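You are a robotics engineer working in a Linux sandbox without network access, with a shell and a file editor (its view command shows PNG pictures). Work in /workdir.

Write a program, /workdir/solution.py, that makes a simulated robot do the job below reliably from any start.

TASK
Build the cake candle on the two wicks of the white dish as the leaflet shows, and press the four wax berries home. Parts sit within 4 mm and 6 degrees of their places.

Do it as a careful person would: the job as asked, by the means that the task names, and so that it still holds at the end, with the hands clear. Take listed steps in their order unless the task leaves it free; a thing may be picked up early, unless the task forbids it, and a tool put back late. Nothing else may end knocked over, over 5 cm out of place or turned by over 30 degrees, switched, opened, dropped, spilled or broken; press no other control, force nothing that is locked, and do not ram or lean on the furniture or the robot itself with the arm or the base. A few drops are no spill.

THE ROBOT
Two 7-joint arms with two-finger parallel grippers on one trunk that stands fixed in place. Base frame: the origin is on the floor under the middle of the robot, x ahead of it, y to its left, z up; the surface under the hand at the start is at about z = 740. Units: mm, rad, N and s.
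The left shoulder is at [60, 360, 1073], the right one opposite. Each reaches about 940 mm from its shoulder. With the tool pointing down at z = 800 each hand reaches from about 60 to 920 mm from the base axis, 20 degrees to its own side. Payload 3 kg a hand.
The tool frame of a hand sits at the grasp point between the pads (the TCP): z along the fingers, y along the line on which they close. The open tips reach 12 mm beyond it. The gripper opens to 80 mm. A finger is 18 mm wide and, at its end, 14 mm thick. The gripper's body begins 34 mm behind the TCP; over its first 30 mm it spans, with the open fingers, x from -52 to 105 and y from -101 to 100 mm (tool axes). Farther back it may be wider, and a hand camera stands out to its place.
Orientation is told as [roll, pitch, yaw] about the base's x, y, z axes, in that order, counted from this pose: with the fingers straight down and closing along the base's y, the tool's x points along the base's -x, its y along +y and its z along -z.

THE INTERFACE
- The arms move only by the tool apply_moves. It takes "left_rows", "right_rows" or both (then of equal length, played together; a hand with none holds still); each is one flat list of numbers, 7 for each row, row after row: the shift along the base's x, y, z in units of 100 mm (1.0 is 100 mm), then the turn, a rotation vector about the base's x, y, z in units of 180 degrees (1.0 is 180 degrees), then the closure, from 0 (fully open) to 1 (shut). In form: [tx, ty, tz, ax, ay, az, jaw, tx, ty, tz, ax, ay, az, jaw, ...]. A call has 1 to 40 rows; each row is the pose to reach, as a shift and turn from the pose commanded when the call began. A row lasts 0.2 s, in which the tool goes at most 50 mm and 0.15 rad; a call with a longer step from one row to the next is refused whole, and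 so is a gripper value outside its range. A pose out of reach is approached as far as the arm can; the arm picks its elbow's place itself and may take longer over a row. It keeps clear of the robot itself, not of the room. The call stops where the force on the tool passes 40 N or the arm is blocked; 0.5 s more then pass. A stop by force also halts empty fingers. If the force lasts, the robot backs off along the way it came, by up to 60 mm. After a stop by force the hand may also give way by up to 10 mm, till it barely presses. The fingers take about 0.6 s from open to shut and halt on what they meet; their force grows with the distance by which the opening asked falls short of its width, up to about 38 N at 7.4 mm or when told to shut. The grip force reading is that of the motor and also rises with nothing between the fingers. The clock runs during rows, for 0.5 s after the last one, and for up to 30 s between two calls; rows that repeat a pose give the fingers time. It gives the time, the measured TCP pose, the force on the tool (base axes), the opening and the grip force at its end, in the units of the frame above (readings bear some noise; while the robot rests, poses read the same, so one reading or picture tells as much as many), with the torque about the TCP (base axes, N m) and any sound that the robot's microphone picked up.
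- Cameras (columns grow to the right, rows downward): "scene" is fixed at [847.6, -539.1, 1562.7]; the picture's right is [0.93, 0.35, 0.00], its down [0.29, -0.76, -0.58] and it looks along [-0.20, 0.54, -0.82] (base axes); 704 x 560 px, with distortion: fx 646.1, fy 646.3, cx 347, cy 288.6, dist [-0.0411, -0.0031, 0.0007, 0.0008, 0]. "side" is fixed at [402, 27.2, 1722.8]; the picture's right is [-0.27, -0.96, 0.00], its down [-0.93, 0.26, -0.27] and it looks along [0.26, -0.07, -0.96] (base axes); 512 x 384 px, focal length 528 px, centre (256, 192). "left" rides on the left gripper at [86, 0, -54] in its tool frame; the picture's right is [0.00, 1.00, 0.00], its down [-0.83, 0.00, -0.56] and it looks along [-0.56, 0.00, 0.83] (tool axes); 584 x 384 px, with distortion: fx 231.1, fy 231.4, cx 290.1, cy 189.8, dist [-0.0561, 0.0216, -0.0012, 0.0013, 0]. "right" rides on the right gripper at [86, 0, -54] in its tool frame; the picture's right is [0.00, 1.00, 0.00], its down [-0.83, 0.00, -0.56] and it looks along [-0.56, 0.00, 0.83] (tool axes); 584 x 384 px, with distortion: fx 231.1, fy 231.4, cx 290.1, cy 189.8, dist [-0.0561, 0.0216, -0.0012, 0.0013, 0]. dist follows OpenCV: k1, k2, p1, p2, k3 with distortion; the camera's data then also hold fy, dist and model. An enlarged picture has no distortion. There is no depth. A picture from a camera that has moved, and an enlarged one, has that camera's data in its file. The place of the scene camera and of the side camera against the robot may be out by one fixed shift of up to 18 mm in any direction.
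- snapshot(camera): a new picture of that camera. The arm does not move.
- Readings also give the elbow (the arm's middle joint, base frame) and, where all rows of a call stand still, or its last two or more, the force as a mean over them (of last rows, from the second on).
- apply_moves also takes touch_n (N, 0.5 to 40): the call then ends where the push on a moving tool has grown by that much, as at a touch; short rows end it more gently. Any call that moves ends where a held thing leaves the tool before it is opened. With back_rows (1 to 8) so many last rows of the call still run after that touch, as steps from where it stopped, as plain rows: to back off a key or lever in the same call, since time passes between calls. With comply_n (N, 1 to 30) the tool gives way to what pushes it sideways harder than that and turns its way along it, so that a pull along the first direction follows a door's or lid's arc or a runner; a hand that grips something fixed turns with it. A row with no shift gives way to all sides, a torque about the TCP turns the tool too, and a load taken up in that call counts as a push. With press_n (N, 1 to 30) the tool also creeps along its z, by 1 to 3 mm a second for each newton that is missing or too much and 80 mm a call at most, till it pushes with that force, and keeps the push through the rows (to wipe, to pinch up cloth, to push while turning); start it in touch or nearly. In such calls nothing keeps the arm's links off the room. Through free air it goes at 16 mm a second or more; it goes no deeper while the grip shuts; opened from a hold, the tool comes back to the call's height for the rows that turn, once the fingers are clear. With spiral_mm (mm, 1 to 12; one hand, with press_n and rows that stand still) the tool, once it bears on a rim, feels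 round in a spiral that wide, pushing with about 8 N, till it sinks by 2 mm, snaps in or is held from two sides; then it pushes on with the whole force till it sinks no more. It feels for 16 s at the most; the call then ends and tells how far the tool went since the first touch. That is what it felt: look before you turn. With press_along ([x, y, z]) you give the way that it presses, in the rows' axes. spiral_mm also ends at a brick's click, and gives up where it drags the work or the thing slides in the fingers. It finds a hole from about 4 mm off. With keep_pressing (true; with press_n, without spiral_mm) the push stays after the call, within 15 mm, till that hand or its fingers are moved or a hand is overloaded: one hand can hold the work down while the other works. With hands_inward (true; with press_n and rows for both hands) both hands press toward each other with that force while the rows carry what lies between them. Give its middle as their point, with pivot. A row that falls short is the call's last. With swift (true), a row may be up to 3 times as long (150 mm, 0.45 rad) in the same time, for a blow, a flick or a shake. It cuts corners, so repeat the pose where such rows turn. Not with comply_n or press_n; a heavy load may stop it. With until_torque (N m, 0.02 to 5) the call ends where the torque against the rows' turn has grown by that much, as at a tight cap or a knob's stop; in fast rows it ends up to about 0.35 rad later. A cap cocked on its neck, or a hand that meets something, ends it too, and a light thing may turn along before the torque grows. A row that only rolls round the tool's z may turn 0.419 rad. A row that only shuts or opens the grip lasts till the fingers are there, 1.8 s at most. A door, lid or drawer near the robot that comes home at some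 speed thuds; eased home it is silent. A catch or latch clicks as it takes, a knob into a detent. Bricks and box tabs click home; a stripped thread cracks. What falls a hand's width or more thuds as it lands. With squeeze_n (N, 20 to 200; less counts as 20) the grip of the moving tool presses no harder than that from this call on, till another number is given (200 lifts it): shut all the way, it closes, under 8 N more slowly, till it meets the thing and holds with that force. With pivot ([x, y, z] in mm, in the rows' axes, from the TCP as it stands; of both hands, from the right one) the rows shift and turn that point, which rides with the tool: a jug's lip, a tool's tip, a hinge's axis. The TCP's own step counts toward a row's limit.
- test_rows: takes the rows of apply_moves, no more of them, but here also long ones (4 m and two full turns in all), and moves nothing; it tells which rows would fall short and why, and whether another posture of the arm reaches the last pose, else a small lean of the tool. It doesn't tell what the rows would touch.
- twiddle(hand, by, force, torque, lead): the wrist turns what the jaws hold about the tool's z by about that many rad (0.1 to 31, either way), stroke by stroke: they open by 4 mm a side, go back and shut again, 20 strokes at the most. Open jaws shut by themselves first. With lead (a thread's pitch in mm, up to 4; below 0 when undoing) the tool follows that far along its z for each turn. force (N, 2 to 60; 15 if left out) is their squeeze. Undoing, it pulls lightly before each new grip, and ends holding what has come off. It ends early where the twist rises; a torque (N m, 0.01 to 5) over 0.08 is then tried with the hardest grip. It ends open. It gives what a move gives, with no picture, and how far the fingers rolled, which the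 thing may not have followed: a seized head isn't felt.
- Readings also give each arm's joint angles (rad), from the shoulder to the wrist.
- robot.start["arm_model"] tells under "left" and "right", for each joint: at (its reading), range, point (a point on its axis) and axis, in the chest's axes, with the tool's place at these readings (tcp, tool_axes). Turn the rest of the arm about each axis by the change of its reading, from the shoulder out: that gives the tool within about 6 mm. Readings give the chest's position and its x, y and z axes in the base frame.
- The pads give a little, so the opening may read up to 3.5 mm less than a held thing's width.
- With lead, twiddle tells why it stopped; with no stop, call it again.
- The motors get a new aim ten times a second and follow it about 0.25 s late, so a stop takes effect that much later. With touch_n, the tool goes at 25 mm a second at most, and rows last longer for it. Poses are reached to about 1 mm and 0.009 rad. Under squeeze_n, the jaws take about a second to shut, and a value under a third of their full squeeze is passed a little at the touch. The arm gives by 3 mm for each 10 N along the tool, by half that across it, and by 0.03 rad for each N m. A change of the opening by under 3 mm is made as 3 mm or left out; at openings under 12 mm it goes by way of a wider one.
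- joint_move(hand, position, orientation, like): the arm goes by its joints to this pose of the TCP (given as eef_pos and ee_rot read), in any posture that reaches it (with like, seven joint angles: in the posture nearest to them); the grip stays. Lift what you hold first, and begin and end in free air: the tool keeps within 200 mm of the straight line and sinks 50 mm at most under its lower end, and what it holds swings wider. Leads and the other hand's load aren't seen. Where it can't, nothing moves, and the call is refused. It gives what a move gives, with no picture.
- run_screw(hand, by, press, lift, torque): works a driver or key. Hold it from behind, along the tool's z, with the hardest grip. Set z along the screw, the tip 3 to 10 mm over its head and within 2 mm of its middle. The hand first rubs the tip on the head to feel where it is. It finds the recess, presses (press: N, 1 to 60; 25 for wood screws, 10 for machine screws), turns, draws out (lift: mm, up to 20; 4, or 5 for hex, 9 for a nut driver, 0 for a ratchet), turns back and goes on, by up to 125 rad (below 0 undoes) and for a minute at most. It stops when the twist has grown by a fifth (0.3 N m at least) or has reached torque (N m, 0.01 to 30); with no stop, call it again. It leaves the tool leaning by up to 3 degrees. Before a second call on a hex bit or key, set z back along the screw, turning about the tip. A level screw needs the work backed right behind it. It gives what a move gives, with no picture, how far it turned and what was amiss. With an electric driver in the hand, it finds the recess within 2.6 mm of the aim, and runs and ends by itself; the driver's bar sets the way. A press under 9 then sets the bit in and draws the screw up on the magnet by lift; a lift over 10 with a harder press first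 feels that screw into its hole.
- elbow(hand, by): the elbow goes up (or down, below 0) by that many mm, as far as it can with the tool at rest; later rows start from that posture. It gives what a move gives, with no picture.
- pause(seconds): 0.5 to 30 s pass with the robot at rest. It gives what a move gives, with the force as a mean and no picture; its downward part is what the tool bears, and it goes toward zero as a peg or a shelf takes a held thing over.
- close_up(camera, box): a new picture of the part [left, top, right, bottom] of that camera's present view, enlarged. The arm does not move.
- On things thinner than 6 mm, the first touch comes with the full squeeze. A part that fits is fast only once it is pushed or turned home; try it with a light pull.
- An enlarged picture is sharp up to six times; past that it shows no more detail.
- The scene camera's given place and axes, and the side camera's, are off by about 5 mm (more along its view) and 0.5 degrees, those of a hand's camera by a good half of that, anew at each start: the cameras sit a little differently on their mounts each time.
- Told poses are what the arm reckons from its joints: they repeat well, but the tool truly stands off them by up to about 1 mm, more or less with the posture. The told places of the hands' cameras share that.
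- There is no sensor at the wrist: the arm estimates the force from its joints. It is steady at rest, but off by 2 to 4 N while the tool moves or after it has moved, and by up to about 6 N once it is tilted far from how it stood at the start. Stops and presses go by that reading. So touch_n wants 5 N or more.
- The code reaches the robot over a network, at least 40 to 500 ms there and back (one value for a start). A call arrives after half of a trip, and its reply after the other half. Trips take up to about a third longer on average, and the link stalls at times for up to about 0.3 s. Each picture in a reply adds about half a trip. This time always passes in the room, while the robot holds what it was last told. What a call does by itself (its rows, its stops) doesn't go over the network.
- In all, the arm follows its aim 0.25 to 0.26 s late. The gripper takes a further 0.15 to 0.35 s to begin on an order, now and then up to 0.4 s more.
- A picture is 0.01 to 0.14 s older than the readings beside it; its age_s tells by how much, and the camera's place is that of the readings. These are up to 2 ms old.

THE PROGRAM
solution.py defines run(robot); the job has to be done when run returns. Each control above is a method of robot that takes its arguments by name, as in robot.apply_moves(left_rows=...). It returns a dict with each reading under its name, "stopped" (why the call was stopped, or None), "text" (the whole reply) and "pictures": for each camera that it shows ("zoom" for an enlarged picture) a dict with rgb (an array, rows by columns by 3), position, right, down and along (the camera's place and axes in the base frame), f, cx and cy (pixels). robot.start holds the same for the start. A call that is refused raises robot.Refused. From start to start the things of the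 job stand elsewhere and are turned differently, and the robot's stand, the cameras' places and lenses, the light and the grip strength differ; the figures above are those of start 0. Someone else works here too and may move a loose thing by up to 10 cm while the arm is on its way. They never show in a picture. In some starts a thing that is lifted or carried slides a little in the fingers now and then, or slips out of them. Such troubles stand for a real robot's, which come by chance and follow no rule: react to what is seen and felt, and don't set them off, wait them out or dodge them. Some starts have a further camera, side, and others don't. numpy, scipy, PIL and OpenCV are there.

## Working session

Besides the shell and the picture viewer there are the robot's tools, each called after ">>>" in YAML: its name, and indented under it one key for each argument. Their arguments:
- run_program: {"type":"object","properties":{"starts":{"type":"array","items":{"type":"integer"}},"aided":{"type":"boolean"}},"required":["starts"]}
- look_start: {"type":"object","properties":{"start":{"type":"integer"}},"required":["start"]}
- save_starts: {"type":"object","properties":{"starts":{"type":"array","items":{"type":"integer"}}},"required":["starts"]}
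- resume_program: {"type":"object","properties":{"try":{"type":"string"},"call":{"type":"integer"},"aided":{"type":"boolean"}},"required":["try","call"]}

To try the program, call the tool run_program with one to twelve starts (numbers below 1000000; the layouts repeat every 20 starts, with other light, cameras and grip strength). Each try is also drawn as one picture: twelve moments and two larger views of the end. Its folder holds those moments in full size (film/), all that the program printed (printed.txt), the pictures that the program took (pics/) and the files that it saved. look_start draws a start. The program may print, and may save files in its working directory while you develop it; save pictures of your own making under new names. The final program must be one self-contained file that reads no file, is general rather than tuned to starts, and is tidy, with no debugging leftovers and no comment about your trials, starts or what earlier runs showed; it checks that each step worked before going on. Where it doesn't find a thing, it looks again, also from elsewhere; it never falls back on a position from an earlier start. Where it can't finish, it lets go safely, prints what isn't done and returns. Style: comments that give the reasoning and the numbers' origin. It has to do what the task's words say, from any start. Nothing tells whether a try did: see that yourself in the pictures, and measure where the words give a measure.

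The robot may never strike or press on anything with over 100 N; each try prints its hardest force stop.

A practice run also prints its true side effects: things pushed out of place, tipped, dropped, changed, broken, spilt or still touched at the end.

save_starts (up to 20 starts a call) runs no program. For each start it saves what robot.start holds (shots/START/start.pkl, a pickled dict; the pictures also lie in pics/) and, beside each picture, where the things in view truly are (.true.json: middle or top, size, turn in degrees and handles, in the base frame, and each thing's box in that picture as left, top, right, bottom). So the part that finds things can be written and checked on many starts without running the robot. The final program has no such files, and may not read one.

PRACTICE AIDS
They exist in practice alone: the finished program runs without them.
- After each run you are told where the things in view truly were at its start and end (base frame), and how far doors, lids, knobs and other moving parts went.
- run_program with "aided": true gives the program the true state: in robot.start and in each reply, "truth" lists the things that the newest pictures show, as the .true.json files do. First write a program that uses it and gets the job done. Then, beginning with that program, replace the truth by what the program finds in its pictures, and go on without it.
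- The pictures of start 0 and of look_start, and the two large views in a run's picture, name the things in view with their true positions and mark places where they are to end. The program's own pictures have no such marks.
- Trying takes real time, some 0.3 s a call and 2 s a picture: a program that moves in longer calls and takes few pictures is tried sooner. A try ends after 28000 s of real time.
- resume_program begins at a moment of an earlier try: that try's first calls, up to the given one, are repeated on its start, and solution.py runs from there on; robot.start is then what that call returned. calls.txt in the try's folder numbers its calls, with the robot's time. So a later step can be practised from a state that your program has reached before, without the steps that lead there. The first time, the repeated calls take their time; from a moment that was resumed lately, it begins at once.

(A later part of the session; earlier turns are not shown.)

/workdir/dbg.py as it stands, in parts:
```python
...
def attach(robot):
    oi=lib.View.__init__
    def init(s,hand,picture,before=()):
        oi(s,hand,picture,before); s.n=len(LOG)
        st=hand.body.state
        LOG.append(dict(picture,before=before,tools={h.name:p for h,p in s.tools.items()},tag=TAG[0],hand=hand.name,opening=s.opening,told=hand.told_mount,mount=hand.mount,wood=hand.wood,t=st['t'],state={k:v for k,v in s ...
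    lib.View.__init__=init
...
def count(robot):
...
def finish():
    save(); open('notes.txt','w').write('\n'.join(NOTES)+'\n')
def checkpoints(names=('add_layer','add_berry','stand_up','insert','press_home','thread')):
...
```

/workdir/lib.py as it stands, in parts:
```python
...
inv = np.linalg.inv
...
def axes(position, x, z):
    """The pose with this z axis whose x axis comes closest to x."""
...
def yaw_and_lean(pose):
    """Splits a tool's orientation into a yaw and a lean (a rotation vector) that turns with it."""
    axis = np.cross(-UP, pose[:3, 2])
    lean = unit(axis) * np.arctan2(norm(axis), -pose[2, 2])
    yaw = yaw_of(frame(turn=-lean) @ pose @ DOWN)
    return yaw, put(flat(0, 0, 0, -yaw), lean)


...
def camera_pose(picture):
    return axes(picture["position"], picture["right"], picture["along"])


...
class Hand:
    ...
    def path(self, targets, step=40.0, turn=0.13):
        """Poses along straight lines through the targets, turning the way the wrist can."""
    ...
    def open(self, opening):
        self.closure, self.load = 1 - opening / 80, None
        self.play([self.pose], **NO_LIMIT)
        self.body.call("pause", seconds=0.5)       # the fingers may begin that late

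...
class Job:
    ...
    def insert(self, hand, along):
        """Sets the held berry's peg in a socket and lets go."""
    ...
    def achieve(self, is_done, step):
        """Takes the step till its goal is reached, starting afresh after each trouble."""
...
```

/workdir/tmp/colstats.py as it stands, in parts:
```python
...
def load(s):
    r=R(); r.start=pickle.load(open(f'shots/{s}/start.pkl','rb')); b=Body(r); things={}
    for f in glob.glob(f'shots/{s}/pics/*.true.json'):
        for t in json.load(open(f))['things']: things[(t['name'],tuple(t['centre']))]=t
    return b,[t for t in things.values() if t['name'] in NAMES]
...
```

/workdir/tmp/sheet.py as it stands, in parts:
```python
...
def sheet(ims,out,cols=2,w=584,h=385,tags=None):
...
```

>>> run_program:
  starts: [411,412,413,414,415,416,417,418,419,420]

```text
start 411: the program ran to its end; ended at 943 s after 612 calls; force stops 0; side effects: none; picture: runs/081_start411/film.png
truly, at the start (base frame, mm): wicked cake dish middle [602.0, -98.0, 787.0], turned -94.0 degrees; brown wax sponge middle [701.0, 109.0, 747.0], turned -123.0 degrees; wax cream layer middle [448.0, -189.0, 745.0], turned 1.0 degrees; pink wax sponge middle [476.0, -267.0, 747.0], turned 4.0 degrees; wax cream layer middle [474.0, 51.0, 745.0], turned 0.0 degrees; yellow wax sponge middle [473.0, 140.0, 747.0], turned 4.0 degrees; green wax icing middle [687.0, -290.0, 746.0], turned 121.0 degrees; wax strawberry middle [499.0, -106.0, 750.0], turned 88.0 degrees; wax blackberry middle [599.0, 60.0, 749.0], turned 100.0 degrees; wax blackberry middle [743.0, -52.0, 749.0], turned 43.0 degrees; wax strawberry middle [498.0, -3.0, 750.0], turned 85.0 degrees; red tape gun middle [553.0, 276.0, 769.0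], turned 0.0 degrees; unwicked tin middle [570.0, -458.0, 753.0], turned -90.0 degrees; berry block middle [690.0, -65.0, 748.0], turned -90.0 degrees; unwicked tin middle [662.0, -458.0, 753.0], turned -90.0 degrees; unwicked tin middle [570.0, -550.0, 753.0], turned -90.0 degrees
truly, at the end (base frame, mm): wicked cake dish middle [602.0, -98.0, 787.0], turned -93.0 degrees; brown wax sponge middle [602.0, -98.0, 756.0], turned 86.0 degrees; wax cream layer middle [603.0, -97.0, 768.0], turned -93.0 degrees; pink wax sponge middle [603.0, -97.0, 780.0], turned -93.0 degrees; wax cream layer middle [603.0, -98.0, 792.0], turned -94.0 degrees; yellow wax sponge middle [603.0, -98.0, 804.0], turned 87.0 degrees; green wax icing middle [603.0, -98.0, 816.0], turned 87.0 degrees; wax strawberry middle [600.0, -146.0, 829.0], turned -139.0 degrees; wax blackberry middle [604.0, -85.0, 827.0], turned 86.0 degrees; wax blackberry middle [602.0, -111.0, 827.0], turned 74.0 degrees; wax strawberry middle [606.0, -50.0, 829.0], turned 58.0 degrees; brown carton back bottom flap middle [436.0, 485.0, 750.0], turned to 0.0 degrees (shut 90.0, open 0.0); brown carton back wall middle [520.0, 485.0, 750.0], turned to 178.0 degrees (shut 90.0, open 0.0); brown carton left bottom flap middle [440.0, 645.0, 748.0], turned to 0.0 degrees (shut 90.0, open 0.0); brown carton right wall middle [520.0, 455.0, 744.0], turned to 2.0 degrees (shut 90.0, open 0.0); unwicked tin middle [570.0, -550.0, 753.0], turned -90.0 degrees
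truly, parts that move: brown carton back bottom flap turns from 90 (shut) to 0 (open) degrees: 0 at the start, 0 to 0 on the way, 0 at the end; brown carton back wall turns from 90 (shut) to 0 (open) degrees: 178 at the start, 178 to 178 on the way, 178 at the end; brown carton right bottom flap turns from 90 (shut) to 0 (open) degrees: -0 at the start, -0 to -0 on the way, -0 at the end; brown carton left bottom flap turns from 90 (shut) to 0 (open) degrees: 0 at the start, 0 to 0 on the way, 0 at the end; brown carton right wall turns from 90 (shut) to 0 (open) degrees: 2 at the start, 2 to 2 on the way, 2 at the end; brown carton back top flap turns from 90 (shut) to 0 (open) degrees: 0 at the start, 0 to 0 on the way, 0 at the end; brown carton right top flap turns from 90 (shut) to 0 (open) degrees: -0 at the start, -0 to -0 on the way, -0 at the end
The cake candle is built and its berries are home.

start 412: the program ran to its end; ended at 1244 s after 698 calls; force stops 0; side effects: none; picture: runs/081_start412/film.png
truly, at the start (base frame, mm): wicked cake dish middle [699.0, 55.0, 787.0], turned -81.0 degrees; brown wax sponge middle [750.0, 212.0, 747.0], turned -1.0 degrees; wax cream layer middle [536.0, -63.0, 745.0], turned -40.0 degrees; pink wax sponge middle [470.0, -211.0, 747.0], turned -137.0 degrees; wax cream layer middle [531.0, 118.0, 745.0], turned 1.0 degrees; yellow wax sponge middle [547.0, 234.0, 747.0], turned 1.0 degrees; green wax icing middle [830.0, -136.0, 746.0], turned 46.0 degrees; wax strawberry middle [872.0, 192.0, 750.0], turned -3.0 degrees; wax blackberry middle [729.0, 278.0, 749.0], turned 7.0 degrees; wax blackberry middle [579.0, 45.0, 749.0], turned -5.0 degrees; wax strawberry middle [853.0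, 69.0, 750.0], turned 9.0 degrees; red tape gun middle [654.0, 375.0, 769.0], turned 0.0 degrees; unwicked tin middle [670.0, -358.0, 753.0], turned -90.0 degrees; unwicked tin middle [762.0, -358.0, 753.0], turned -90.0 degrees
truly, at the end (base frame, mm): wicked cake dish middle [699.0, 55.0, 787.0], turned -81.0 degrees; brown wax sponge middle [699.0, 54.0, 756.0], turned -81.0 degrees; wax cream layer middle [700.0, 55.0, 792.0], turned 99.0 degrees; pink wax sponge middle [700.0, 55.0, 780.0], turned -82.0 degrees; wax cream layer middle [699.0, 55.0, 768.0], turned 98.0 degrees; yellow wax sponge middle [699.0, 54.0, 804.0], turned -81.0 degrees; green wax icing middle [700.0, 54.0, 816.0], turned 99.0 degrees; wax strawberry middle [692.0, 101.0, 829.0], turned 18.0 degrees; wax blackberry middle [697.0, 67.0, 827.0], turned 116.0 degrees; wax blackberry middle [702.0, 41.0, 827.0], turned 103.0 degrees; wax strawberry middle [707.0, 6.0, 829.0], turned -127.0 degrees; brown carton back bottom flap middle [536.0, 585.0, 750.0], turned to 0.0 degrees (shut 90.0, open 0.0); brown carton right bottom flap middle [540.0, 555.0, 744.0], turned to -0.0 degrees (shut 90.0, open 0.0); unwicked tin middle [670.0, -450.0, 753.0], turned -90.0 degrees; red tape gun middle [654.0, 375.0, 769.0], turned 0.0 degrees; unwicked tin middle [670.0, -358.0, 753.0], turned -90.0 degrees
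truly, parts that move: brown carton back bottom flap turns from 90 (shut) to 0 (open) degrees: 0 at the start, 0 to 0 on the way, 0 at the end; brown carton right bottom flap turns from 90 (shut) to 0 (open) degrees: -0 at the start, -0 to -0 on the way, -0 at the end; brown carton back wall turns from 90 (shut) to 0 (open) degrees: 178 at the start, 178 to 178 on the way, 178 at the end; brown carton right wall turns from 90 (shut) to 0 (open) degrees: 2 at the start, 2 to 2 on the way, 2 at the end; brown carton front bottom flap turns from 90 (shut) to 0 (open) degrees: 0 at the start, 0 to 0 on the way, 0 at the end; brown carton right top flap turns from 90 (shut) to 0 (open) degrees: -0 at the start, -0 to -0 on the way, -0 at the end; brown carton back top flap turns from 90 (shut) to 0 (open) degrees: 0 at the start, 0 to 0 on the way, 0 at the end
The cake candle is built and its berries are home.

start 413: the program ran to its end; ended at 889 s after 584 calls; force stops 0; side effects: none; picture: runs/081_start413/film.png
truly, at the start (base frame, mm): wicked cake dish middle [595.0, 47.0, 787.0], turned -90.0 degrees; brown wax sponge middle [679.0, 202.0, 747.0], turned -8.0 degrees; wax cream layer middle [438.0, -96.0, 745.0], turned 0.0 degrees; pink wax sponge middle [559.0, -213.0, 747.0], turned -47.0 degrees; wax cream layer middle [428.0, 61.0, 745.0], turned 28.0 degrees; yellow wax sponge middle [502.0, 221.0, 747.0], turned -92.0 degrees; green wax icing middle [693.0, -128.0, 746.0], turned 49.0 degrees; wax strawberry middle [552.0, -95.0, 750.0], turned -88.0 degrees; wax blackberry middle [388.0, -28.0, 749.0], turned -73.0 degrees; wax blackberry middle [493.0, -27.0, 749.0], turned 76.0 degrees; wax strawberry middle [727.0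, 277.0, 750.0], turned 29.0 degrees; unwicked tin middle [570.0, -358.0, 753.0], turned -90.0 degrees; unwicked tin middle [662.0, -358.0, 753.0], turned -90.0 degrees; berry block middle [690.0, 35.0, 748.0], turned -90.0 degrees; red tape gun middle [554.0, 375.0, 769.0], turned 0.0 degrees; wick bar middle [767.0, -338.0, 745.0], turned 0.0 degrees
truly, at the end (base frame, mm): wicked cake dish middle [595.0, 47.0, 787.0], turned -90.0 degrees; brown wax sponge middle [595.0, 47.0, 756.0], turned 90.0 degrees; wax cream layer middle [595.0, 46.0, 792.0], turned -89.0 degrees; pink wax sponge middle [595.0, 47.0, 780.0], turned 91.0 degrees; wax cream layer middle [596.0, 48.0, 768.0], turned 90.0 degrees; yellow wax sponge middle [595.0, 46.0, 804.0], turned -89.0 degrees; green wax icing middle [595.0, 47.0, 816.0], turned 90.0 degrees; wax strawberry middle [595.0, -1.0, 829.0], turned 44.0 degrees; wax blackberry middle [595.0, 60.0, 827.0], turned -90.0 degrees; wax blackberry middle [595.0, 34.0, 827.0], turned 91.0 degrees; wax strawberry middle [595.0, 95.0, 829.0], turned 64.0 degrees; brown carton back bottom flap middle [436.0, 585.0, 750.0], turned to 0.0 degrees (shut 90.0, open 0.0); brown carton back wall middle [520.0, 585.0, 750.0], turned to 178.0 degrees (shut 90.0, open 0.0); unwicked tin middle [570.0, -450.0, 753.0], turned -90.0 degrees; brown carton back top flap middle [604.0, 585.0, 750.0], turned to 0.0 degrees (shut 90.0, open 0.0); red tape gun middle [554.0, 375.0, 769.0], turned 0.0 degrees
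truly, parts that move: brown carton back bottom flap turns from 90 (shut) to 0 (open) degrees: 0 at the start, 0 to 0 on the way, 0 at the end; brown carton right bottom flap turns from 90 (shut) to 0 (open) degrees: -0 at the start, -0 to -0 on the way, -0 at the end; brown carton back wall turns from 90 (shut) to 0 (open) degrees: 178 at the start, 178 to 178 on the way, 178 at the end; brown carton right wall turns from 90 (shut) to 0 (open) degrees: 2 at the start, 2 to 2 on the way, 2 at the end; brown carton right top flap turns from 90 (shut) to 0 (open) degrees: -0 at the start, -0 to -0 on the way, -0 at the end; brown carton back top flap turns from 90 (shut) to 0 (open) degrees: 0 at the start, 0 to 0 on the way, 0 at the end
The cake candle is built and its berries are home.

start 414: the program ran to its end; ended at 932 s after 687 calls; force stops 0; side effects: none; picture: runs/081_start414/film.png
truly, at the start (base frame, mm): wicked cake dish middle [635.0, 35.0, 787.0], turned -90.0 degrees; brown wax sponge middle [693.0, 226.0, 747.0], turned 153.0 degrees; wax cream layer middle [762.0, -189.0, 745.0], turned -136.0 degrees; pink wax sponge middle [566.0, -127.0, 747.0], turned 101.0 degrees; wax cream layer middle [537.0, 162.0, 745.0], turned -1.0 degrees; yellow wax sponge middle [530.0, 253.0, 747.0], turned -15.0 degrees; green wax icing middle [498.0, 18.0, 746.0], turned 162.0 degrees; wax strawberry middle [548.0, 94.0, 750.0], turned -143.0 degrees; wax blackberry middle [742.0, -89.0, 749.0], turned -29.0 degrees; wax blackberry middle [833.0, -99.0, 749.0], turned -127.0 degrees; wax strawberry middle [790.0, 44.0, 750.0], turned 7.0 degrees; unwicked tin middle [620.0, -358.0, 753.0], turned -90.0 degrees; unwicked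 tin middle [712.0, -358.0, 753.0], turned -90.0 degrees; unwicked tin middle [620.0, -450.0, 753.0], turned -90.0 degrees; unwicked tin middle [712.0, -450.0, 753.0], turned -90.0 degrees; wick bar middle [817.0, -338.0, 745.0], turned 0.0 degrees
truly, at the end (base frame, mm): wicked cake dish middle [635.0, 35.0, 787.0], turned -90.0 degrees; brown wax sponge middle [635.0, 35.0, 756.0], turned 90.0 degrees; wax cream layer middle [635.0, 35.0, 792.0], turned -90.0 degrees; pink wax sponge middle [635.0, 35.0, 780.0], turned 90.0 degrees; wax cream layer middle [636.0, 34.0, 768.0], turned 90.0 degrees; yellow wax sponge middle [635.0, 34.0, 804.0], turned -90.0 degrees; green wax icing middle [636.0, 35.0, 816.0], turned -90.0 degrees; wax strawberry middle [636.0, -13.0, 829.0], turned -135.0 degrees; wax blackberry middle [636.0, 22.0, 827.0], turned -89.0 degrees; wax blackberry middle [636.0, 48.0, 827.0], turned 106.0 degrees; wax strawberry middle [636.0, 83.0, 829.0], turned 75.0 degrees; brown carton back bottom flap middle [486.0, 585.0, 750.0], turned to 0.0 degrees (shut 90.0, open 0.0); brown carton back wall middle [570.0, 585.0, 750.0], turned to 178.0 degrees (shut 90.0, open 0.0); brown carton front bottom flap middle [486.0, 715.0, 742.0], turned to 0.0 degrees (shut 90.0, open 0.0); unwicked tin middle [620.0, -450.0, 753.0], turned -90.0 degrees; brown carton left bottom flap middle [490.0, 745.0, 748.0], turned to 0.0 degrees (shut 90.0, open 0.0)
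truly, parts that move: brown carton back bottom flap turns from 90 (shut) to 0 (open) degrees: 0 at the start, 0 to 0 on the way, 0 at the end; brown carton right bottom flap turns from 90 (shut) to 0 (open) degrees: -0 at the start, -0 to -0 on the way, -0 at the end; brown carton back wall turns from 90 (shut) to 0 (open) degrees: 178 at the start, 178 to 178 on the way, 178 at the end; brown carton right wall turns from 90 (shut) to 0 (open) degrees: 2 at the start, 2 to 2 on the way, 2 at the end; brown carton front bottom flap turns from 90 (shut) to 0 (open) degrees: 0 at the start, 0 to 0 on the way, 0 at the end; brown carton right top flap turns from 90 (shut) to 0 (open) degrees: -0 at the start, -0 to -0 on the way, -0 at the end; brown carton back top flap turns from 90 (shut) to 0 (open) degrees: 0 at the start, 0 to 0 on the way, 0 at the end; brown carton left bottom flap turns from 90 (shut) to 0 (open) degrees: 0 at the start, 0 to 0 on the way, 0 at the end
The cake candle is built and its berries are home.

start 415: the program ran to its end; ended at 810 s after 617 calls; force stops 0; side effects: none; picture: runs/081_start415/film.png
truly, at the start (base frame, mm): wicked cake dish middle [560.0, -33.0, 787.0], turned 121.0 degrees; brown wax sponge middle [608.0, 121.0, 747.0], turned 2.0 degrees; wax cream layer middle [464.0, -174.0, 745.0], turned 1.0 degrees; pink wax sponge middle [462.0, -261.0, 747.0], turned 0.0 degrees; wax cream layer middle [411.0, 0.0, 745.0], turned -74.0 degrees; yellow wax sponge middle [450.0, 130.0, 747.0], turned 16.0 degrees; green wax icing middle [593.0, -234.0, 746.0], turned -83.0 degrees; wax strawberry middle [422.0, -117.0, 750.0], turned -50.0 degrees; wax blackberry middle [696.0, -254.0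, 749.0], turned -14.0 degrees; wax blackberry middle [675.0, -195.0, 749.0], turned 72.0 degrees; wax strawberry middle [720.0, 146.0, 750.0], turned 40.0 degrees; unwicked tin middle [570.0, -458.0, 753.0], turned -90.0 degrees; red tape gun middle [553.0, 276.0, 769.0], turned 0.0 degrees; unwicked tin middle [662.0, -458.0, 753.0], turned -90.0 degrees; unwicked tin middle [570.0, -550.0, 753.0], turned -90.0 degrees; berry block middle [690.0, -65.0, 748.0], turned -90.0 degrees
truly, at the end (base frame, mm): wicked cake dish middle [560.0, -33.0, 787.0], turned 121.0 degrees; brown wax sponge middle [560.0, -33.0, 756.0], turned 121.0 degrees; wax cream layer middle [560.0, -33.0, 792.0], turned -58.0 degrees; pink wax sponge middle [559.0, -33.0, 780.0], turned -58.0 degrees; wax cream layer middle [560.0, -33.0, 768.0], turned -58.0 degrees; yellow wax sponge middle [560.0, -33.0, 804.0], turned 122.0 degrees; green wax icing middle [560.0, -33.0, 816.0], turned -58.0 degrees; wax strawberry middle [586.0, -74.0, 829.0], turned 77.0 degrees; wax blackberry middle [553.0, -22.0, 827.0], turned -53.0 degrees; wax blackberry middle [567.0, -44.0, 827.0], turned -58.0 degrees; wax strawberry middle [535.0, 7.0, 829.0], turned 46.0 degrees; brown carton back bottom flap middle [436.0, 485.0, 750.0], turned to 0.0 degrees (shut 90.0, open 0.0); brown carton back wall middle [520.0, 485.0, 750.0], turned to 178.0 degrees (shut 90.0, open 0.0); brown carton front bottom flap middle [436.0, 615.0, 742.0], turned to 0.0 degrees (shut 90.0, open 0.0); brown carton left bottom flap middle [440.0, 645.0, 748.0], turned to 0.0 degrees (shut 90.0, open 0.0); unwicked tin middle [570.0, -550.0, 753.0], turned -90.0 degrees
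truly, parts that move: brown carton back bottom flap turns from 90 (shut) to 0 (open) degrees: 0 at the start, 0 to 0 on the way, 0 at the end; brown carton back wall turns from 90 (shut) to 0 (open) degrees: 178 at the start, 178 to 178 on the way, 178 at the end; brown carton right bottom flap turns from 90 (shut) to 0 (open) degrees: -0 at the start, -0 to -0 on the way, -0 at the end; brown carton left bottom flap turns from 90 (shut) to 0 (open) degrees: 0 at the start, 0 to 0 on the way, 0 at the end; brown carton right wall turns from 90 (shut) to 0 (open) degrees: 2 at the start, 2 to 2 on the way, 2 at the end; brown carton right top flap turns from 90 (shut) to 0 (open) degrees: -0 at the start, -0 to -0 on the way, -0 at the end; brown carton back top flap turns from 90 (shut) to 0 (open) degrees: 0 at the start, 0 to 0 on the way, 0 at the end; brown carton left wall turns from 90 (shut) to 0 (open) degrees: 2 at the start, 2 to 2 on the way, 2 at the end
The cake candle is built and its berries are home.

start 416: the program ran to its end; ended at 1716 s after 969 calls; force stops 0; side effects: none; picture: runs/081_start416/film.png
truly, at the start (base frame, mm): wicked cake dish middle [459.0, 60.0, 787.0], turned 175.0 degrees; brown wax sponge middle [611.0, 216.0, 747.0], turned -168.0 degrees; wax cream layer middle [502.0, -65.0, 745.0], turned -16.0 degrees; pink wax sponge middle [434.0, -171.0, 747.0], turned 177.0 degrees; wax cream layer middle [431.0, 157.0, 745.0], turned -4.0 degrees; yellow wax sponge middle [440.0, 261.0, 747.0], turned 4.0 degrees; green wax icing middle [638.0, -155.0, 746.0], turned 172.0 degrees; wax strawberry middle [584.0, 91.0, 750.0], turned 47.0 degrees; wax blackberry middle [766.0, -39.0, 749.0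], turned -86.0 degrees; wax blackberry middle [534.0, -99.0, 759.0], turned 102.0 degrees; wax strawberry middle [627.0, -72.0, 750.0], turned 84.0 degrees; red tape gun middle [553.0, 376.0, 769.0], turned 0.0 degrees; unwicked tin middle [570.0, -358.0, 753.0], turned -90.0 degrees; unwicked tin middle [662.0, -358.0, 753.0], turned -90.0 degrees; unwicked tin middle [570.0, -450.0, 753.0], turned -90.0 degrees; berry block middle [690.0, 35.0, 748.0], turned -90.0 degrees
truly, at the end (base frame, mm): wicked cake dish middle [459.0, 60.0, 787.0], turned 175.0 degrees; brown wax sponge middle [458.0, 60.0, 756.0], turned 175.0 degrees; wax cream layer middle [460.0, 61.0, 792.0], turned -5.0 degrees; pink wax sponge middle [459.0, 60.0, 780.0], turned 176.0 degrees; wax cream layer middle [458.0, 60.0, 768.0], turned -5.0 degrees; yellow wax sponge middle [460.0, 60.0, 804.0], turned 175.0 degrees; green wax icing middle [459.0, 61.0, 816.0], turned 176.0 degrees; wax strawberry middle [507.0, 57.0, 829.0], turned -50.0 degrees; wax blackberry middle [446.0, 61.0, 827.0], turned 14.0 degrees; wax blackberry middle [472.0, 60.0, 827.0], turned 159.0 degrees; wax strawberry middle [411.0, 64.0, 829.0], turned -17.0 degrees; brown carton back bottom flap middle [436.0, 585.0, 750.0], turned to 0.0 degrees (shut 90.0, open 0.0); brown carton right bottom flap middle [440.0, 555.0, 744.0], turned to -0.0 degrees (shut 90.0, open 0.0); brown carton back wall middle [520.0, 585.0, 750.0], turned to 178.0 degrees (shut 90.0, open 0.0); brown carton right wall middle [520.0, 555.0, 744.0], turned to 2.0 degrees (shut 90.0, open 0.0); unwicked tin middle [570.0, -450.0, 753.0], turned -90.0 degrees
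truly, parts that move: brown carton back bottom flap turns from 90 (shut) to 0 (open) degrees: 0 at the start, 0 to 0 on the way, 0 at the end; brown carton right bottom flap turns from 90 (shut) to 0 (open) degrees: -0 at the start, -0 to -0 on the way, -0 at the end; brown carton back wall turns from 90 (shut) to 0 (open) degrees: 178 at the start, 178 to 178 on the way, 178 at the end; brown carton right wall turns from 90 (shut) to 0 (open) degrees: 2 at the start, 2 to 2 on the way, 2 at the end; brown carton right top flap turns from 90 (shut) to 0 (open) degrees: -0 at the start, -0 to -0 on the way, -0 at the end; brown carton back top flap turns from 90 (shut) to 0 (open) degrees: 0 at the start, 0 to 0 on the way, 0 at the end
Starting afresh: the brown is not where it was.
Starting afresh: the left hand cannot bring the brown to the dish.
Starting afresh: the left hand cannot bring the brown to the dish.
Starting afresh: the right hand fell short by 30 mm and 0.02 rad (stopped in row 5 (right hand): the held thing left the tool; the commanded pose is now the measured one).
Starting afresh: the right hand fell short by 197 mm and 0.05 rad (stopped in row 1 (right hand): the held thing left the tool; the commanded pose is now the measured one).
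The cake candle is built and its berries are home.

start 417: the program ran to its end; ended at 789 s after 606 calls; force stops 0; side effects: none; picture: runs/081_start417/film.png
truly, at the start (base frame, mm): wicked cake dish middle [599.0, 92.0, 787.0], turned -96.0 degrees; brown wax sponge middle [720.0, 278.0, 747.0], turned 62.0 degrees; wax cream layer middle [459.0, -43.0, 745.0], turned 1.0 degrees; pink wax sponge middle [433.0, -156.0, 747.0], turned 66.0 degrees; wax cream layer middle [436.0, 158.0, 745.0], turned 92.0 degrees; yellow wax sponge middle [483.0, 294.0, 747.0], turned 146.0 degrees; green wax icing middle [737.0, -110.0, 746.0], turned 154.0 degrees; wax strawberry middle [606.0, -55.0, 750.0], turned -162.0 degrees; wax blackberry middle [587.0, 261.0, 749.0], turned -147.0 degrees; wax blackberry middle [772.0, 15.0, 749.0], turned 75.0 degrees; wax strawberry middle [499.0, 82.0, 750.0], turned -140.0 degrees; red tape gun middle [553.0, 426.0, 769.0], turned 0.0 degrees; unwicked tin middle [570.0, -308.0, 753.0], turned -90.0 degrees; brown carton right wall middle [520.0, 605.0, 744.0], turned to 2.0 degrees (shut 90.0, open 0.0); brown carton right top flap middle [600.0, 605.0, 744.0], turned to -0.0 degrees (shut 90.0, open 0.0); berry block middle [690.0, 85.0, 748.0], turned -90.0 degrees
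truly, at the end (base frame, mm): wicked cake dish middle [599.0, 92.0, 787.0], turned -96.0 degrees; brown wax sponge middle [599.0, 92.0, 756.0], turned -95.0 degrees; wax cream layer middle [599.0, 92.0, 792.0], turned -96.0 degrees; pink wax sponge middle [599.0, 92.0, 780.0], turned 84.0 degrees; wax cream layer middle [599.0, 91.0, 768.0], turned 84.0 degrees; yellow wax sponge middle [599.0, 92.0, 804.0], turned 84.0 degrees; green wax icing middle [599.0, 92.0, 816.0], turned 83.0 degrees; wax strawberry middle [604.0, 139.0, 829.0], turned -140.0 degrees; wax blackberry middle [597.0, 79.0, 827.0], turned 86.0 degrees; wax blackberry middle [600.0, 105.0, 827.0], turned 68.0 degrees; wax strawberry middle [593.0, 44.0, 829.0], turned -126.0 degrees; brown carton back bottom flap middle [436.0, 635.0, 750.0], turned to 0.0 degrees (shut 90.0, open 0.0); brown carton back wall middle [520.0, 635.0, 750.0], turned to 178.0 degrees (shut 90.0, open 0.0); red tape gun middle [553.0, 426.0, 769.0], turned 0.0 degrees; brown carton back top flap middle [604.0, 635.0, 750.0], turned to 0.0 degrees (shut 90.0, open 0.0); unwicked tin middle [570.0, -400.0, 753.0], turned -90.0 degrees
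truly, parts that move: brown carton right wall turns from 90 (shut) to 0 (open) degrees: 2 at the start, 2 to 2 on the way, 2 at the end; brown carton right top flap turns from 90 (shut) to 0 (open) degrees: -0 at the start, -0 to -0 on the way, -0 at the end; brown carton back wall turns from 90 (shut) to 0 (open) degrees: 178 at the start, 178 to 178 on the way, 178 at the end; brown carton right bottom flap turns from 90 (shut) to 0 (open) degrees: -0 at the start, -0 to -0 on the way, -0 at the end; brown carton back bottom flap turns from 90 (shut) to 0 (open) degrees: 0 at the start, 0 to 0 on the way, 0 at the end; brown carton back top flap turns from 90 (shut) to 0 (open) degrees: 0 at the start, 0 to 0 on the way, 0 at the end
The cake candle is built and its berries are home.

start 418: the program ran to its end; ended at 1020 s after 753 calls; force stops 0; side effects: none; picture: runs/081_start418/film.png
truly, at the start (base frame, mm): wicked cake dish middle [589.0, 57.0, 787.0], turned -92.0 degrees; brown wax sponge middle [693.0, 204.0, 747.0], turned 80.0 degrees; wax cream layer middle [466.0, -96.0, 745.0], turned -7.0 degrees; pink wax sponge middle [461.0, -207.0, 747.0], turned -104.0 degrees; wax cream layer middle [498.0, 203.0, 745.0], turned -5.0 degrees; yellow wax sponge middle [423.0, 82.0, 747.0], turned 106.0 degrees; green wax icing middle [694.0, -161.0, 746.0], turned -57.0 degrees; wax strawberry middle [394.0, -80.0, 750.0], turned -176.0 degrees; wax blackberry middle [583.0, -78.0, 749.0], turned 159.0 degrees; wax blackberry middle [492.0, 115.0, 749.0], turned 106.0 degrees; wax strawberry middle [768.0, -22.0, 750.0], turned 20.0 degrees; red tape gun middle [554.0, 375.0, 769.0], turned 0.0 degrees; berry block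 middle [690.0, 35.0, 748.0], turned -90.0 degrees; unwicked tin middle [570.0, -358.0, 753.0], turned -90.0 degrees; brown carton right top flap middle [600.0, 555.0, 744.0], turned to -0.0 degrees (shut 90.0, open 0.0); brown carton right wall middle [520.0, 555.0, 744.0], turned to 2.0 degrees (shut 90.0, open 0.0)
truly, at the end (base frame, mm): wicked cake dish middle [589.0, 57.0, 787.0], turned -92.0 degrees; brown wax sponge middle [588.0, 57.0, 756.0], turned 88.0 degrees; wax cream layer middle [589.0, 57.0, 792.0], turned 88.0 degrees; pink wax sponge middle [590.0, 58.0, 780.0], turned -92.0 degrees; wax cream layer middle [589.0, 58.0, 768.0], turned -92.0 degrees; yellow wax sponge middle [589.0, 57.0, 804.0], turned 87.0 degrees; green wax icing middle [589.0, 58.0, 816.0], turned -92.0 degrees; wax strawberry middle [591.0, 106.0, 829.0], turned -75.0 degrees; wax blackberry middle [590.0, 71.0, 827.0], turned -77.0 degrees; wax blackberry middle [589.0, 45.0, 827.0], turned 72.0 degrees; wax strawberry middle [588.0, 10.0, 829.0], turned -76.0 degrees; brown carton back bottom flap middle [436.0, 585.0, 750.0], turned to 0.0 degrees (shut 90.0, open 0.0); brown carton right bottom flap middle [440.0, 555.0, 744.0], turned to -0.0 degrees (shut 90.0, open 0.0); brown carton back wall middle [520.0, 585.0, 750.0], turned to 178.0 degrees (shut 90.0, open 0.0); brown carton right wall middle [520.0, 555.0, 744.0], turned to 2.0 degrees (shut 90.0, open 0.0); unwicked tin middle [570.0, -450.0, 753.0], turned -90.0 degrees
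truly, parts that move: brown carton right top flap turns from 90 (shut) to 0 (open) degrees: -0 at the start, -0 to -0 on the way, -0 at the end; brown carton right wall turns from 90 (shut) to 0 (open) degrees: 2 at the start, 2 to 2 on the way, 2 at the end; brown carton back bottom flap turns from 90 (shut) to 0 (open) degrees: 0 at the start, 0 to 0 on the way, 0 at the end; brown carton right bottom flap turns from 90 (shut) to 0 (open) degrees: -0 at the start, -0 to -0 on the way, -0 at the end; brown carton back wall turns from 90 (shut) to 0 (open) degrees: 178 at the start, 178 to 178 on the way, 178 at the end; brown carton back top flap turns from 90 (shut) to 0 (open) degrees: 0 at the start, 0 to 0 on the way, 0 at the end
Starting afresh: the cream is not where it was.
The cake candle is built and its berries are home.

start 419: the program ran to its end; ended at 923 s after 697 calls; force stops 0; side effects: none; picture: runs/081_start419/film.png
truly, at the start (base frame, mm): wicked cake dish middle [646.0, 8.0, 787.0], turned -100.0 degrees; brown wax sponge middle [674.0, 182.0, 747.0], turned -40.0 degrees; wax cream layer middle [499.0, -162.0, 745.0], turned 1.0 degrees; pink wax sponge middle [558.0, -236.0, 747.0], turned -175.0 degrees; wax cream layer middle [497.0, -6.0, 745.0], turned -134.0 degrees; yellow wax sponge middle [530.0, 171.0, 747.0], turned 19.0 degrees; green wax icing middle [692.0, -193.0, 746.0], turned -113.0 degrees; wax strawberry middle [793.0, 108.0, 750.0], turned 90.0 degrees; wax blackberry middle [458.0, 87.0, 749.0], turned 72.0 degrees; wax blackberry middle [473.0, -99.0, 749.0], turned -99.0 degrees; wax strawberry middle [411.0, 149.0, 750.0], turned 158.0 degrees; red tape gun middle [603.0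, 326.0, 769.0], turned 0.0 degrees; unwicked tin middle [620.0, -408.0, 753.0], turned -90.0 degrees; berry block middle [740.0, -15.0, 748.0], turned -90.0 degrees; unwicked tin middle [712.0, -408.0, 753.0], turned -90.0 degrees; brown carton right wall middle [570.0, 505.0, 744.0], turned to 2.0 degrees (shut 90.0, open 0.0)
truly, at the end (base frame, mm): wicked cake dish middle [647.0, 7.0, 787.0], turned -100.0 degrees; brown wax sponge middle [647.0, 7.0, 756.0], turned -100.0 degrees; wax cream layer middle [647.0, 7.0, 792.0], turned 81.0 degrees; pink wax sponge middle [646.0, 7.0, 780.0], turned 80.0 degrees; wax cream layer middle [647.0, 7.0, 768.0], turned -100.0 degrees; yellow wax sponge middle [647.0, 8.0, 804.0], turned 80.0 degrees; green wax icing middle [647.0, 8.0, 816.0], turned -100.0 degrees; wax strawberry middle [639.0, -40.0, 829.0], turned -116.0 degrees; wax blackberry middle [649.0, 20.0, 827.0], turned 70.0 degrees; wax blackberry middle [645.0, -5.0, 827.0], turned -106.0 degrees; wax strawberry middle [655.0, 55.0, 829.0], turned -128.0 degrees; brown carton back bottom flap middle [486.0, 535.0, 750.0], turned to 0.0 degrees (shut 90.0, open 0.0); brown carton right bottom flap middle [490.0, 505.0, 744.0], turned to -0.0 degrees (shut 90.0, open 0.0); brown carton back wall middle [570.0, 535.0, 750.0], turned to 178.0 degrees (shut 90.0, open 0.0); brown carton right wall middle [570.0, 505.0, 744.0], turned to 2.0 degrees (shut 90.0, open 0.0); brown carton front bottom flap middle [486.0, 665.0, 742.0], turned to 0.0 degrees (shut 90.0, open 0.0)
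truly, parts that move: brown carton right wall turns from 90 (shut) to 0 (open) degrees: 2 at the start, 2 to 2 on the way, 2 at the end; brown carton back bottom flap turns from 90 (shut) to 0 (open) degrees: 0 at the start, 0 to 0 on the way, 0 at the end; brown carton right bottom flap turns from 90 (shut) to 0 (open) degrees: -0 at the start, -0 to -0 on the way, -0 at the end; brown carton back wall turns from 90 (shut) to 0 (open) degrees: 178 at the start, 178 to 178 on the way, 178 at the end; brown carton front bottom flap turns from 90 (shut) to 0 (open) degrees: 0 at the start, 0 to 0 on the way, 0 at the end; brown carton right top flap turns from 90 (shut) to 0 (open) degrees: -0 at the start, -0 to -0 on the way, -0 at the end
Starting afresh: the fingers met something on their way round the cream.
Starting afresh: the right hand fell short by 66 mm and 0.79 rad (stopped in row 6 (right hand): the held thing left the tool; the commanded pose is now the measured one).
The cake candle is built and its berries are home.

start 420: the program ran to its end; ended at 1074 s after 733 calls; force stops 0; side effects: none; picture: runs/081_start420/film.png
truly, at the start (base frame, mm): wicked cake dish middle [635.0, -15.0, 787.0], turned -90.0 degrees; brown wax sponge middle [675.0, 143.0, 747.0], turned -164.0 degrees; wax cream layer middle [677.0, -152.0, 745.0], turned -174.0 degrees; pink wax sponge middle [466.0, -216.0, 747.0], turned -151.0 degrees; wax cream layer middle [454.0, -44.0, 745.0], turned -114.0 degrees; yellow wax sponge middle [528.0, 162.0, 747.0], turned 119.0 degrees; green wax icing middle [681.0, -266.0, 746.0], turned 72.0 degrees; wax strawberry middle [831.0, 9.0, 750.0], turned 8.0 degrees; wax blackberry middle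 [775.0, 60.0, 749.0], turned -116.0 degrees; wax blackberry middle [770.0, -212.0, 749.0], turned 177.0 degrees; wax strawberry middle [838.0, -196.0, 750.0], turned -179.0 degrees; red tape gun middle [604.0, 325.0, 769.0], turned 0.0 degrees; unwicked tin middle [620.0, -408.0, 753.0], turned -90.0 degrees
truly, at the end (base frame, mm): wicked cake dish middle [635.0, -15.0, 787.0], turned -90.0 degrees; brown wax sponge middle [635.0, -14.0, 756.0], turned 90.0 degrees; wax cream layer middle [635.0, -14.0, 768.0], turned 90.0 degrees; pink wax sponge middle [636.0, -14.0, 780.0], turned 90.0 degrees; wax cream layer middle [636.0, -15.0, 792.0], turned -90.0 degrees; yellow wax sponge middle [636.0, -14.0, 804.0], turned 90.0 degrees; green wax icing middle [635.0, -15.0, 816.0], turned 90.0 degrees; wax strawberry middle [636.0, -63.0, 829.0], turned -165.0 degrees; wax blackberry middle [635.0, -28.0, 827.0], turned 46.0 degrees; wax blackberry middle [635.0, -2.0, 827.0], turned -105.0 degrees; wax strawberry middle [635.0, 33.0, 829.0], turned -120.0 degrees; brown carton back bottom flap middle [486.0, 535.0, 750.0], turned to 0.0 degrees (shut 90.0, open 0.0); brown carton right bottom flap middle [490.0, 505.0, 744.0], turned to -0.0 degrees (shut 90.0, open 0.0); brown carton back wall middle [570.0, 535.0, 750.0], turned to 178.0 degrees (shut 90.0, open 0.0); brown carton right wall middle [570.0, 505.0, 744.0], turned to 2.0 degrees (shut 90.0, open 0.0); brown carton left bottom flap middle [490.0, 695.0, 748.0], turned to 0.0 degrees (shut 90.0, open 0.0)
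truly, parts that move: brown carton back bottom flap turns from 90 (shut) to 0 (open) degrees: 0 at the start, 0 to 0 on the way, 0 at the end; brown carton right bottom flap turns from 90 (shut) to 0 (open) degrees: -0 at the start, -0 to -0 on the way, -0 at the end; brown carton back wall turns from 90 (shut) to 0 (open) degrees: 178 at the start, 178 to 178 on the way, 178 at the end; brown carton right wall turns from 90 (shut) to 0 (open) degrees: 2 at the start, 2 to 2 on the way, 2 at the end; brown carton front bottom flap turns from 90 (shut) to 0 (open) degrees: 0 at the start, 0 to 0 on the way, 0 at the end; brown carton right top flap turns from 90 (shut) to 0 (open) degrees: -0 at the start, -0 to -0 on the way, -0 at the end; brown carton left bottom flap turns from 90 (shut) to 0 (open) degrees: 0 at the start, 0 to 0 on the way, 0 at the end; brown carton back top flap turns from 90 (shut) to 0 (open) degrees: 0 at the start, 0 to 0 on the way, 0 at the end
Starting afresh: the blackberry is not where it was.
The cake candle is built and its berries are home.
```

```bash
cd /workdir; cat > solution.py <<'E'
import sys; sys.path.insert(0,'/workdir')
from lib import *
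import dbg
def run(robot):
    dbg.attach(robot); dbg.count(robot); dbg.checkpoints(); job=Job(robot)
    try: job.achieve(lambda: job.scene.stacked > 0, job.add_layer)
    finally: dbg.finish()
E
```

```text
(no output)
```

>>> run_program:
  starts: [416]

```text
start 416: the program ran to its end; ended at 177 s after 84 calls; force stops 0; side effects: none; picture: runs/082_start416/film.png
truly, at the start (base frame, mm): wicked cake dish middle [459.0, 60.0, 787.0], turned 175.0 degrees; brown wax sponge middle [611.0, 216.0, 747.0], turned -168.0 degrees; wax cream layer middle [502.0, -65.0, 745.0], turned -16.0 degrees; pink wax sponge middle [434.0, -171.0, 747.0], turned 177.0 degrees; wax cream layer middle [431.0, 157.0, 745.0], turned -4.0 degrees; yellow wax sponge middle [440.0, 261.0, 747.0], turned 4.0 degrees; green wax icing middle [638.0, -155.0, 746.0], turned 172.0 degrees; wax strawberry middle [584.0, 91.0, 750.0], turned 47.0 degrees; wax blackberry middle [766.0, -39.0, 749.0], turned -86.0 degrees; wax blackberry middle [534.0, -99.0, 759.0], turned 102.0 degrees; wax strawberry middle [627.0, -72.0, 750.0], turned 84.0 degrees; red tape gun middle [553.0, 376.0, 769.0], turned 0.0 degrees; unwicked tin middle [570.0, -358.0, 753.0], turned -90.0 degrees; unwicked tin middle [662.0, -358.0, 753.0], turned -90.0 degrees; unwicked tin middle [570.0, -450.0, 753.0], turned -90.0 degrees; berry block middle [690.0, 35.0, 748.0], turned -90.0 degrees
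truly, at the end (base frame, mm): wicked cake dish middle [459.0, 60.0, 787.0], turned 175.0 degrees; brown wax sponge middle [458.0, 60.0, 756.0], turned 175.0 degrees; wax cream layer middle [502.0, -65.0, 745.0], turned -16.0 degrees; pink wax sponge middle [434.0, -171.0, 747.0], turned 177.0 degrees; wax cream layer middle [431.0, 157.0, 745.0], turned -4.0 degrees; yellow wax sponge middle [440.0, 261.0, 747.0], turned 4.0 degrees; green wax icing middle [638.0, -155.0, 746.0], turned 172.0 degrees; wax strawberry middle [584.0, 91.0, 750.0], turned 47.0 degrees; wax blackberry middle [766.0, -39.0, 749.0], turned -86.0 degrees; wax blackberry middle [534.0, -99.0, 759.0], turned 102.0 degrees; wax strawberry middle [627.0, -72.0, 750.0], turned 84.0 degrees; berry block middle [690.0, 35.0, 748.0], turned -90.0 degrees; unwicked tin middle [570.0, -450.0, 753.0], turned -90.0 degrees; red tape gun middle [553.0, 376.0, 769.0], turned 0.0 degrees; unwicked tin middle [570.0, -358.0, 753.0], turned -90.0 degrees; unwicked tin middle [662.0, -450.0, 753.0], turned -90.0 degrees
truly, parts that move: brown carton back bottom flap turns from 90 (shut) to 0 (open) degrees: 0 at the start, 0 to 0 on the way, 0 at the end; brown carton right bottom flap turns from 90 (shut) to 0 (open) degrees: -0 at the start, -0 to -0 on the way, -0 at the end; brown carton back wall turns from 90 (shut) to 0 (open) degrees: 178 at the start, 178 to 178 on the way, 178 at the end; brown carton right wall turns from 90 (shut) to 0 (open) degrees: 2 at the start, 2 to 2 on the way, 2 at the end; brown carton right top flap turns from 90 (shut) to 0 (open) degrees: -0 at the start, -0 to -0 on the way, -0 at the end
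Starting afresh: the brown is not where it was.
```

```bash
cd /workdir; cp tmp/final_v3.py solution.py; grep -E ">>|measure|grasp|held|thread|TROUBLE|layer brown|CANNOT" runs/082_start416/notes.txt | cut -c1-150; ls runs/082_start416/*.pkl; awk '$4=="snapshot"{printf "%s ", $1}' runs/081_start416/calls.txt | cut -c1-300; echo; ls runs/081_start416/pics/*.png | sed 's/.*\///' | sed -n 12,56p | tr '\n' ' '
```

```text
11 c26 layer brown 1 [610.4 215.8 740.6] [0.98 0.21 0.00] [-0.01 0.02 1.00] 0.96 True
11 c26 >> add_layer
12 c31 measure brown [712.3 236.9 740.0] [104.1 0.04] 0.00 0.05
12 c31 TROUBLE the brown is not where it was
22 c58 layer brown 1 [703.8 191.1 740.8] [0.97 0.23 -0.00] [-0.00 0.01 1.00] 0.97 True
22 c58 >> add_layer
23 c63 measure brown [704.4 190.2 740.1] [1.05 0.01] 0.00 1.00
23 c63 grasp left 0.86 False [704.4 190.2 754.6] [0.00 0.00 0.00] [17.2 2.62]
23 c73 >> thread left
24 c77 held [0.48 0.15 -0.26] [0.04 0.01 -0.14] 0.96
24 c80 thread 30 0.04 [0.50 -0.40 -0.60] [0 0] 3.14
runs/082_start416/log.pkl
runs/082_start416/state_26.pkl
runs/082_start416/state_58.pkl
runs/082_start416/state_73.pkl
6 8 10 12 14 18 20 22 24 26 32 39 41 43 45 47 50 52 54 56 58 64 78 80 82 84 86 90 92 94 96 98 105 128 130 132 134 136 139 141 143 145 147 153 171 173 175 177 179 182 184 186 188 190 197 215 217 219 221 223 227 229 231 233 235 241 262 264 266 268 270 273 275 277 279 281 287 300 313 319 331 339 350 36

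028_right.png 031_right.png 034_right.png 042_left.png 050_left.png 053_left.png 056_left.png 058_left.png 061_left.png 065_right.png 067_right.png 070_right.png 072_right.png 075_right.png 082_left.png 098_left.png 1001_right.png 1002_zoom.png 1012_right.png 1013_zoom.png 101_left.png 103_left.png 105_left.png 108_left.png 113_right.png 115_right.png 118_right.png 120_right.png 122_right.png 131_left.png 157_left.png 159_left.png 161_left.png 164_left.png 166_left.png 169_right.png 171_right.png 174_right.png 176_right.png 178_right.png 185_right.png 204_left.png 207_left.png 209_left.png 211_left.png 
```

```bash
cd /workdir; python - <<'E'
import sys,json,numpy as np; sys.path.insert(0,'tmp'); sys.path.insert(0,'.'); from sheet import sheet; import cv2, lib
n=['082_left','131_left','185_right','101_left']
sheet([cv2.imread(f'runs/081_start416/pics/{x}.png')[:,:,::-1] for x in n],'tmp/s.png',2,600,395,n)
for x in n[:3]:
    d=json.load(open(f'runs/081_start416/pics/{x}.json')); T=lib.camera_pose(d)@lib.inv(lib.axes((86,0,-54),(0,1,0),(-.56,0,.83)))
    y,l=lib.yaw_and_lean(T); print(x,T[:3,3].round(),np.degrees(y).round(),np.degrees(l).round())
E
```

```text
082_left [649. 159. 807.] 11.0 [ 0. 12.  0.]
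131_left [647. 158. 807.] 11.0 [ 0. 12.  0.]
185_right [613. 166. 806.] 1.0 [-0. -0.  0.]
```

View /workdir/tmp/s.png

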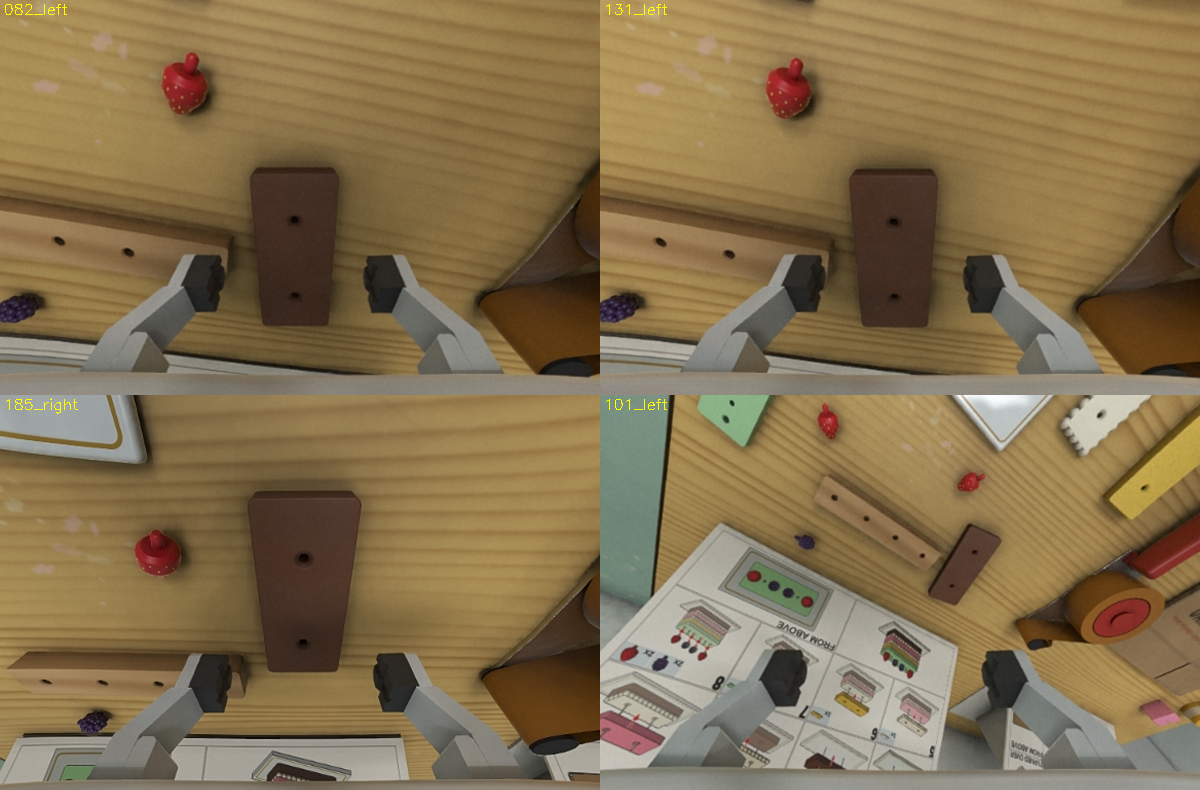

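```bash
cd /workdir && cmp solution.py tmp/final_v3.py && echo same && wc -l solution.py && python -c "import ast;ast.parse(open('solution.py').read())" && grep -n "open(\|pickle\|truth\|np.load\|imread" solution.py | head
```

```text
same
1944 solution.py
463:    def open(self, opening):
1394:            hand.open(grasp.opening)
1433:        hand.open(hand.opening + 12)
1628:        hand.open(LAYER_OPENING)
1656:            helper.open(LAYER_OPENING)
1659:        hand.open(LAYER_OPENING)
1754:        helper.open(SLOT)
1768:        hand.open(BERRY_OPENING + 4)
1783:        helper.open(20)
1846:                    hand.open(28)
```

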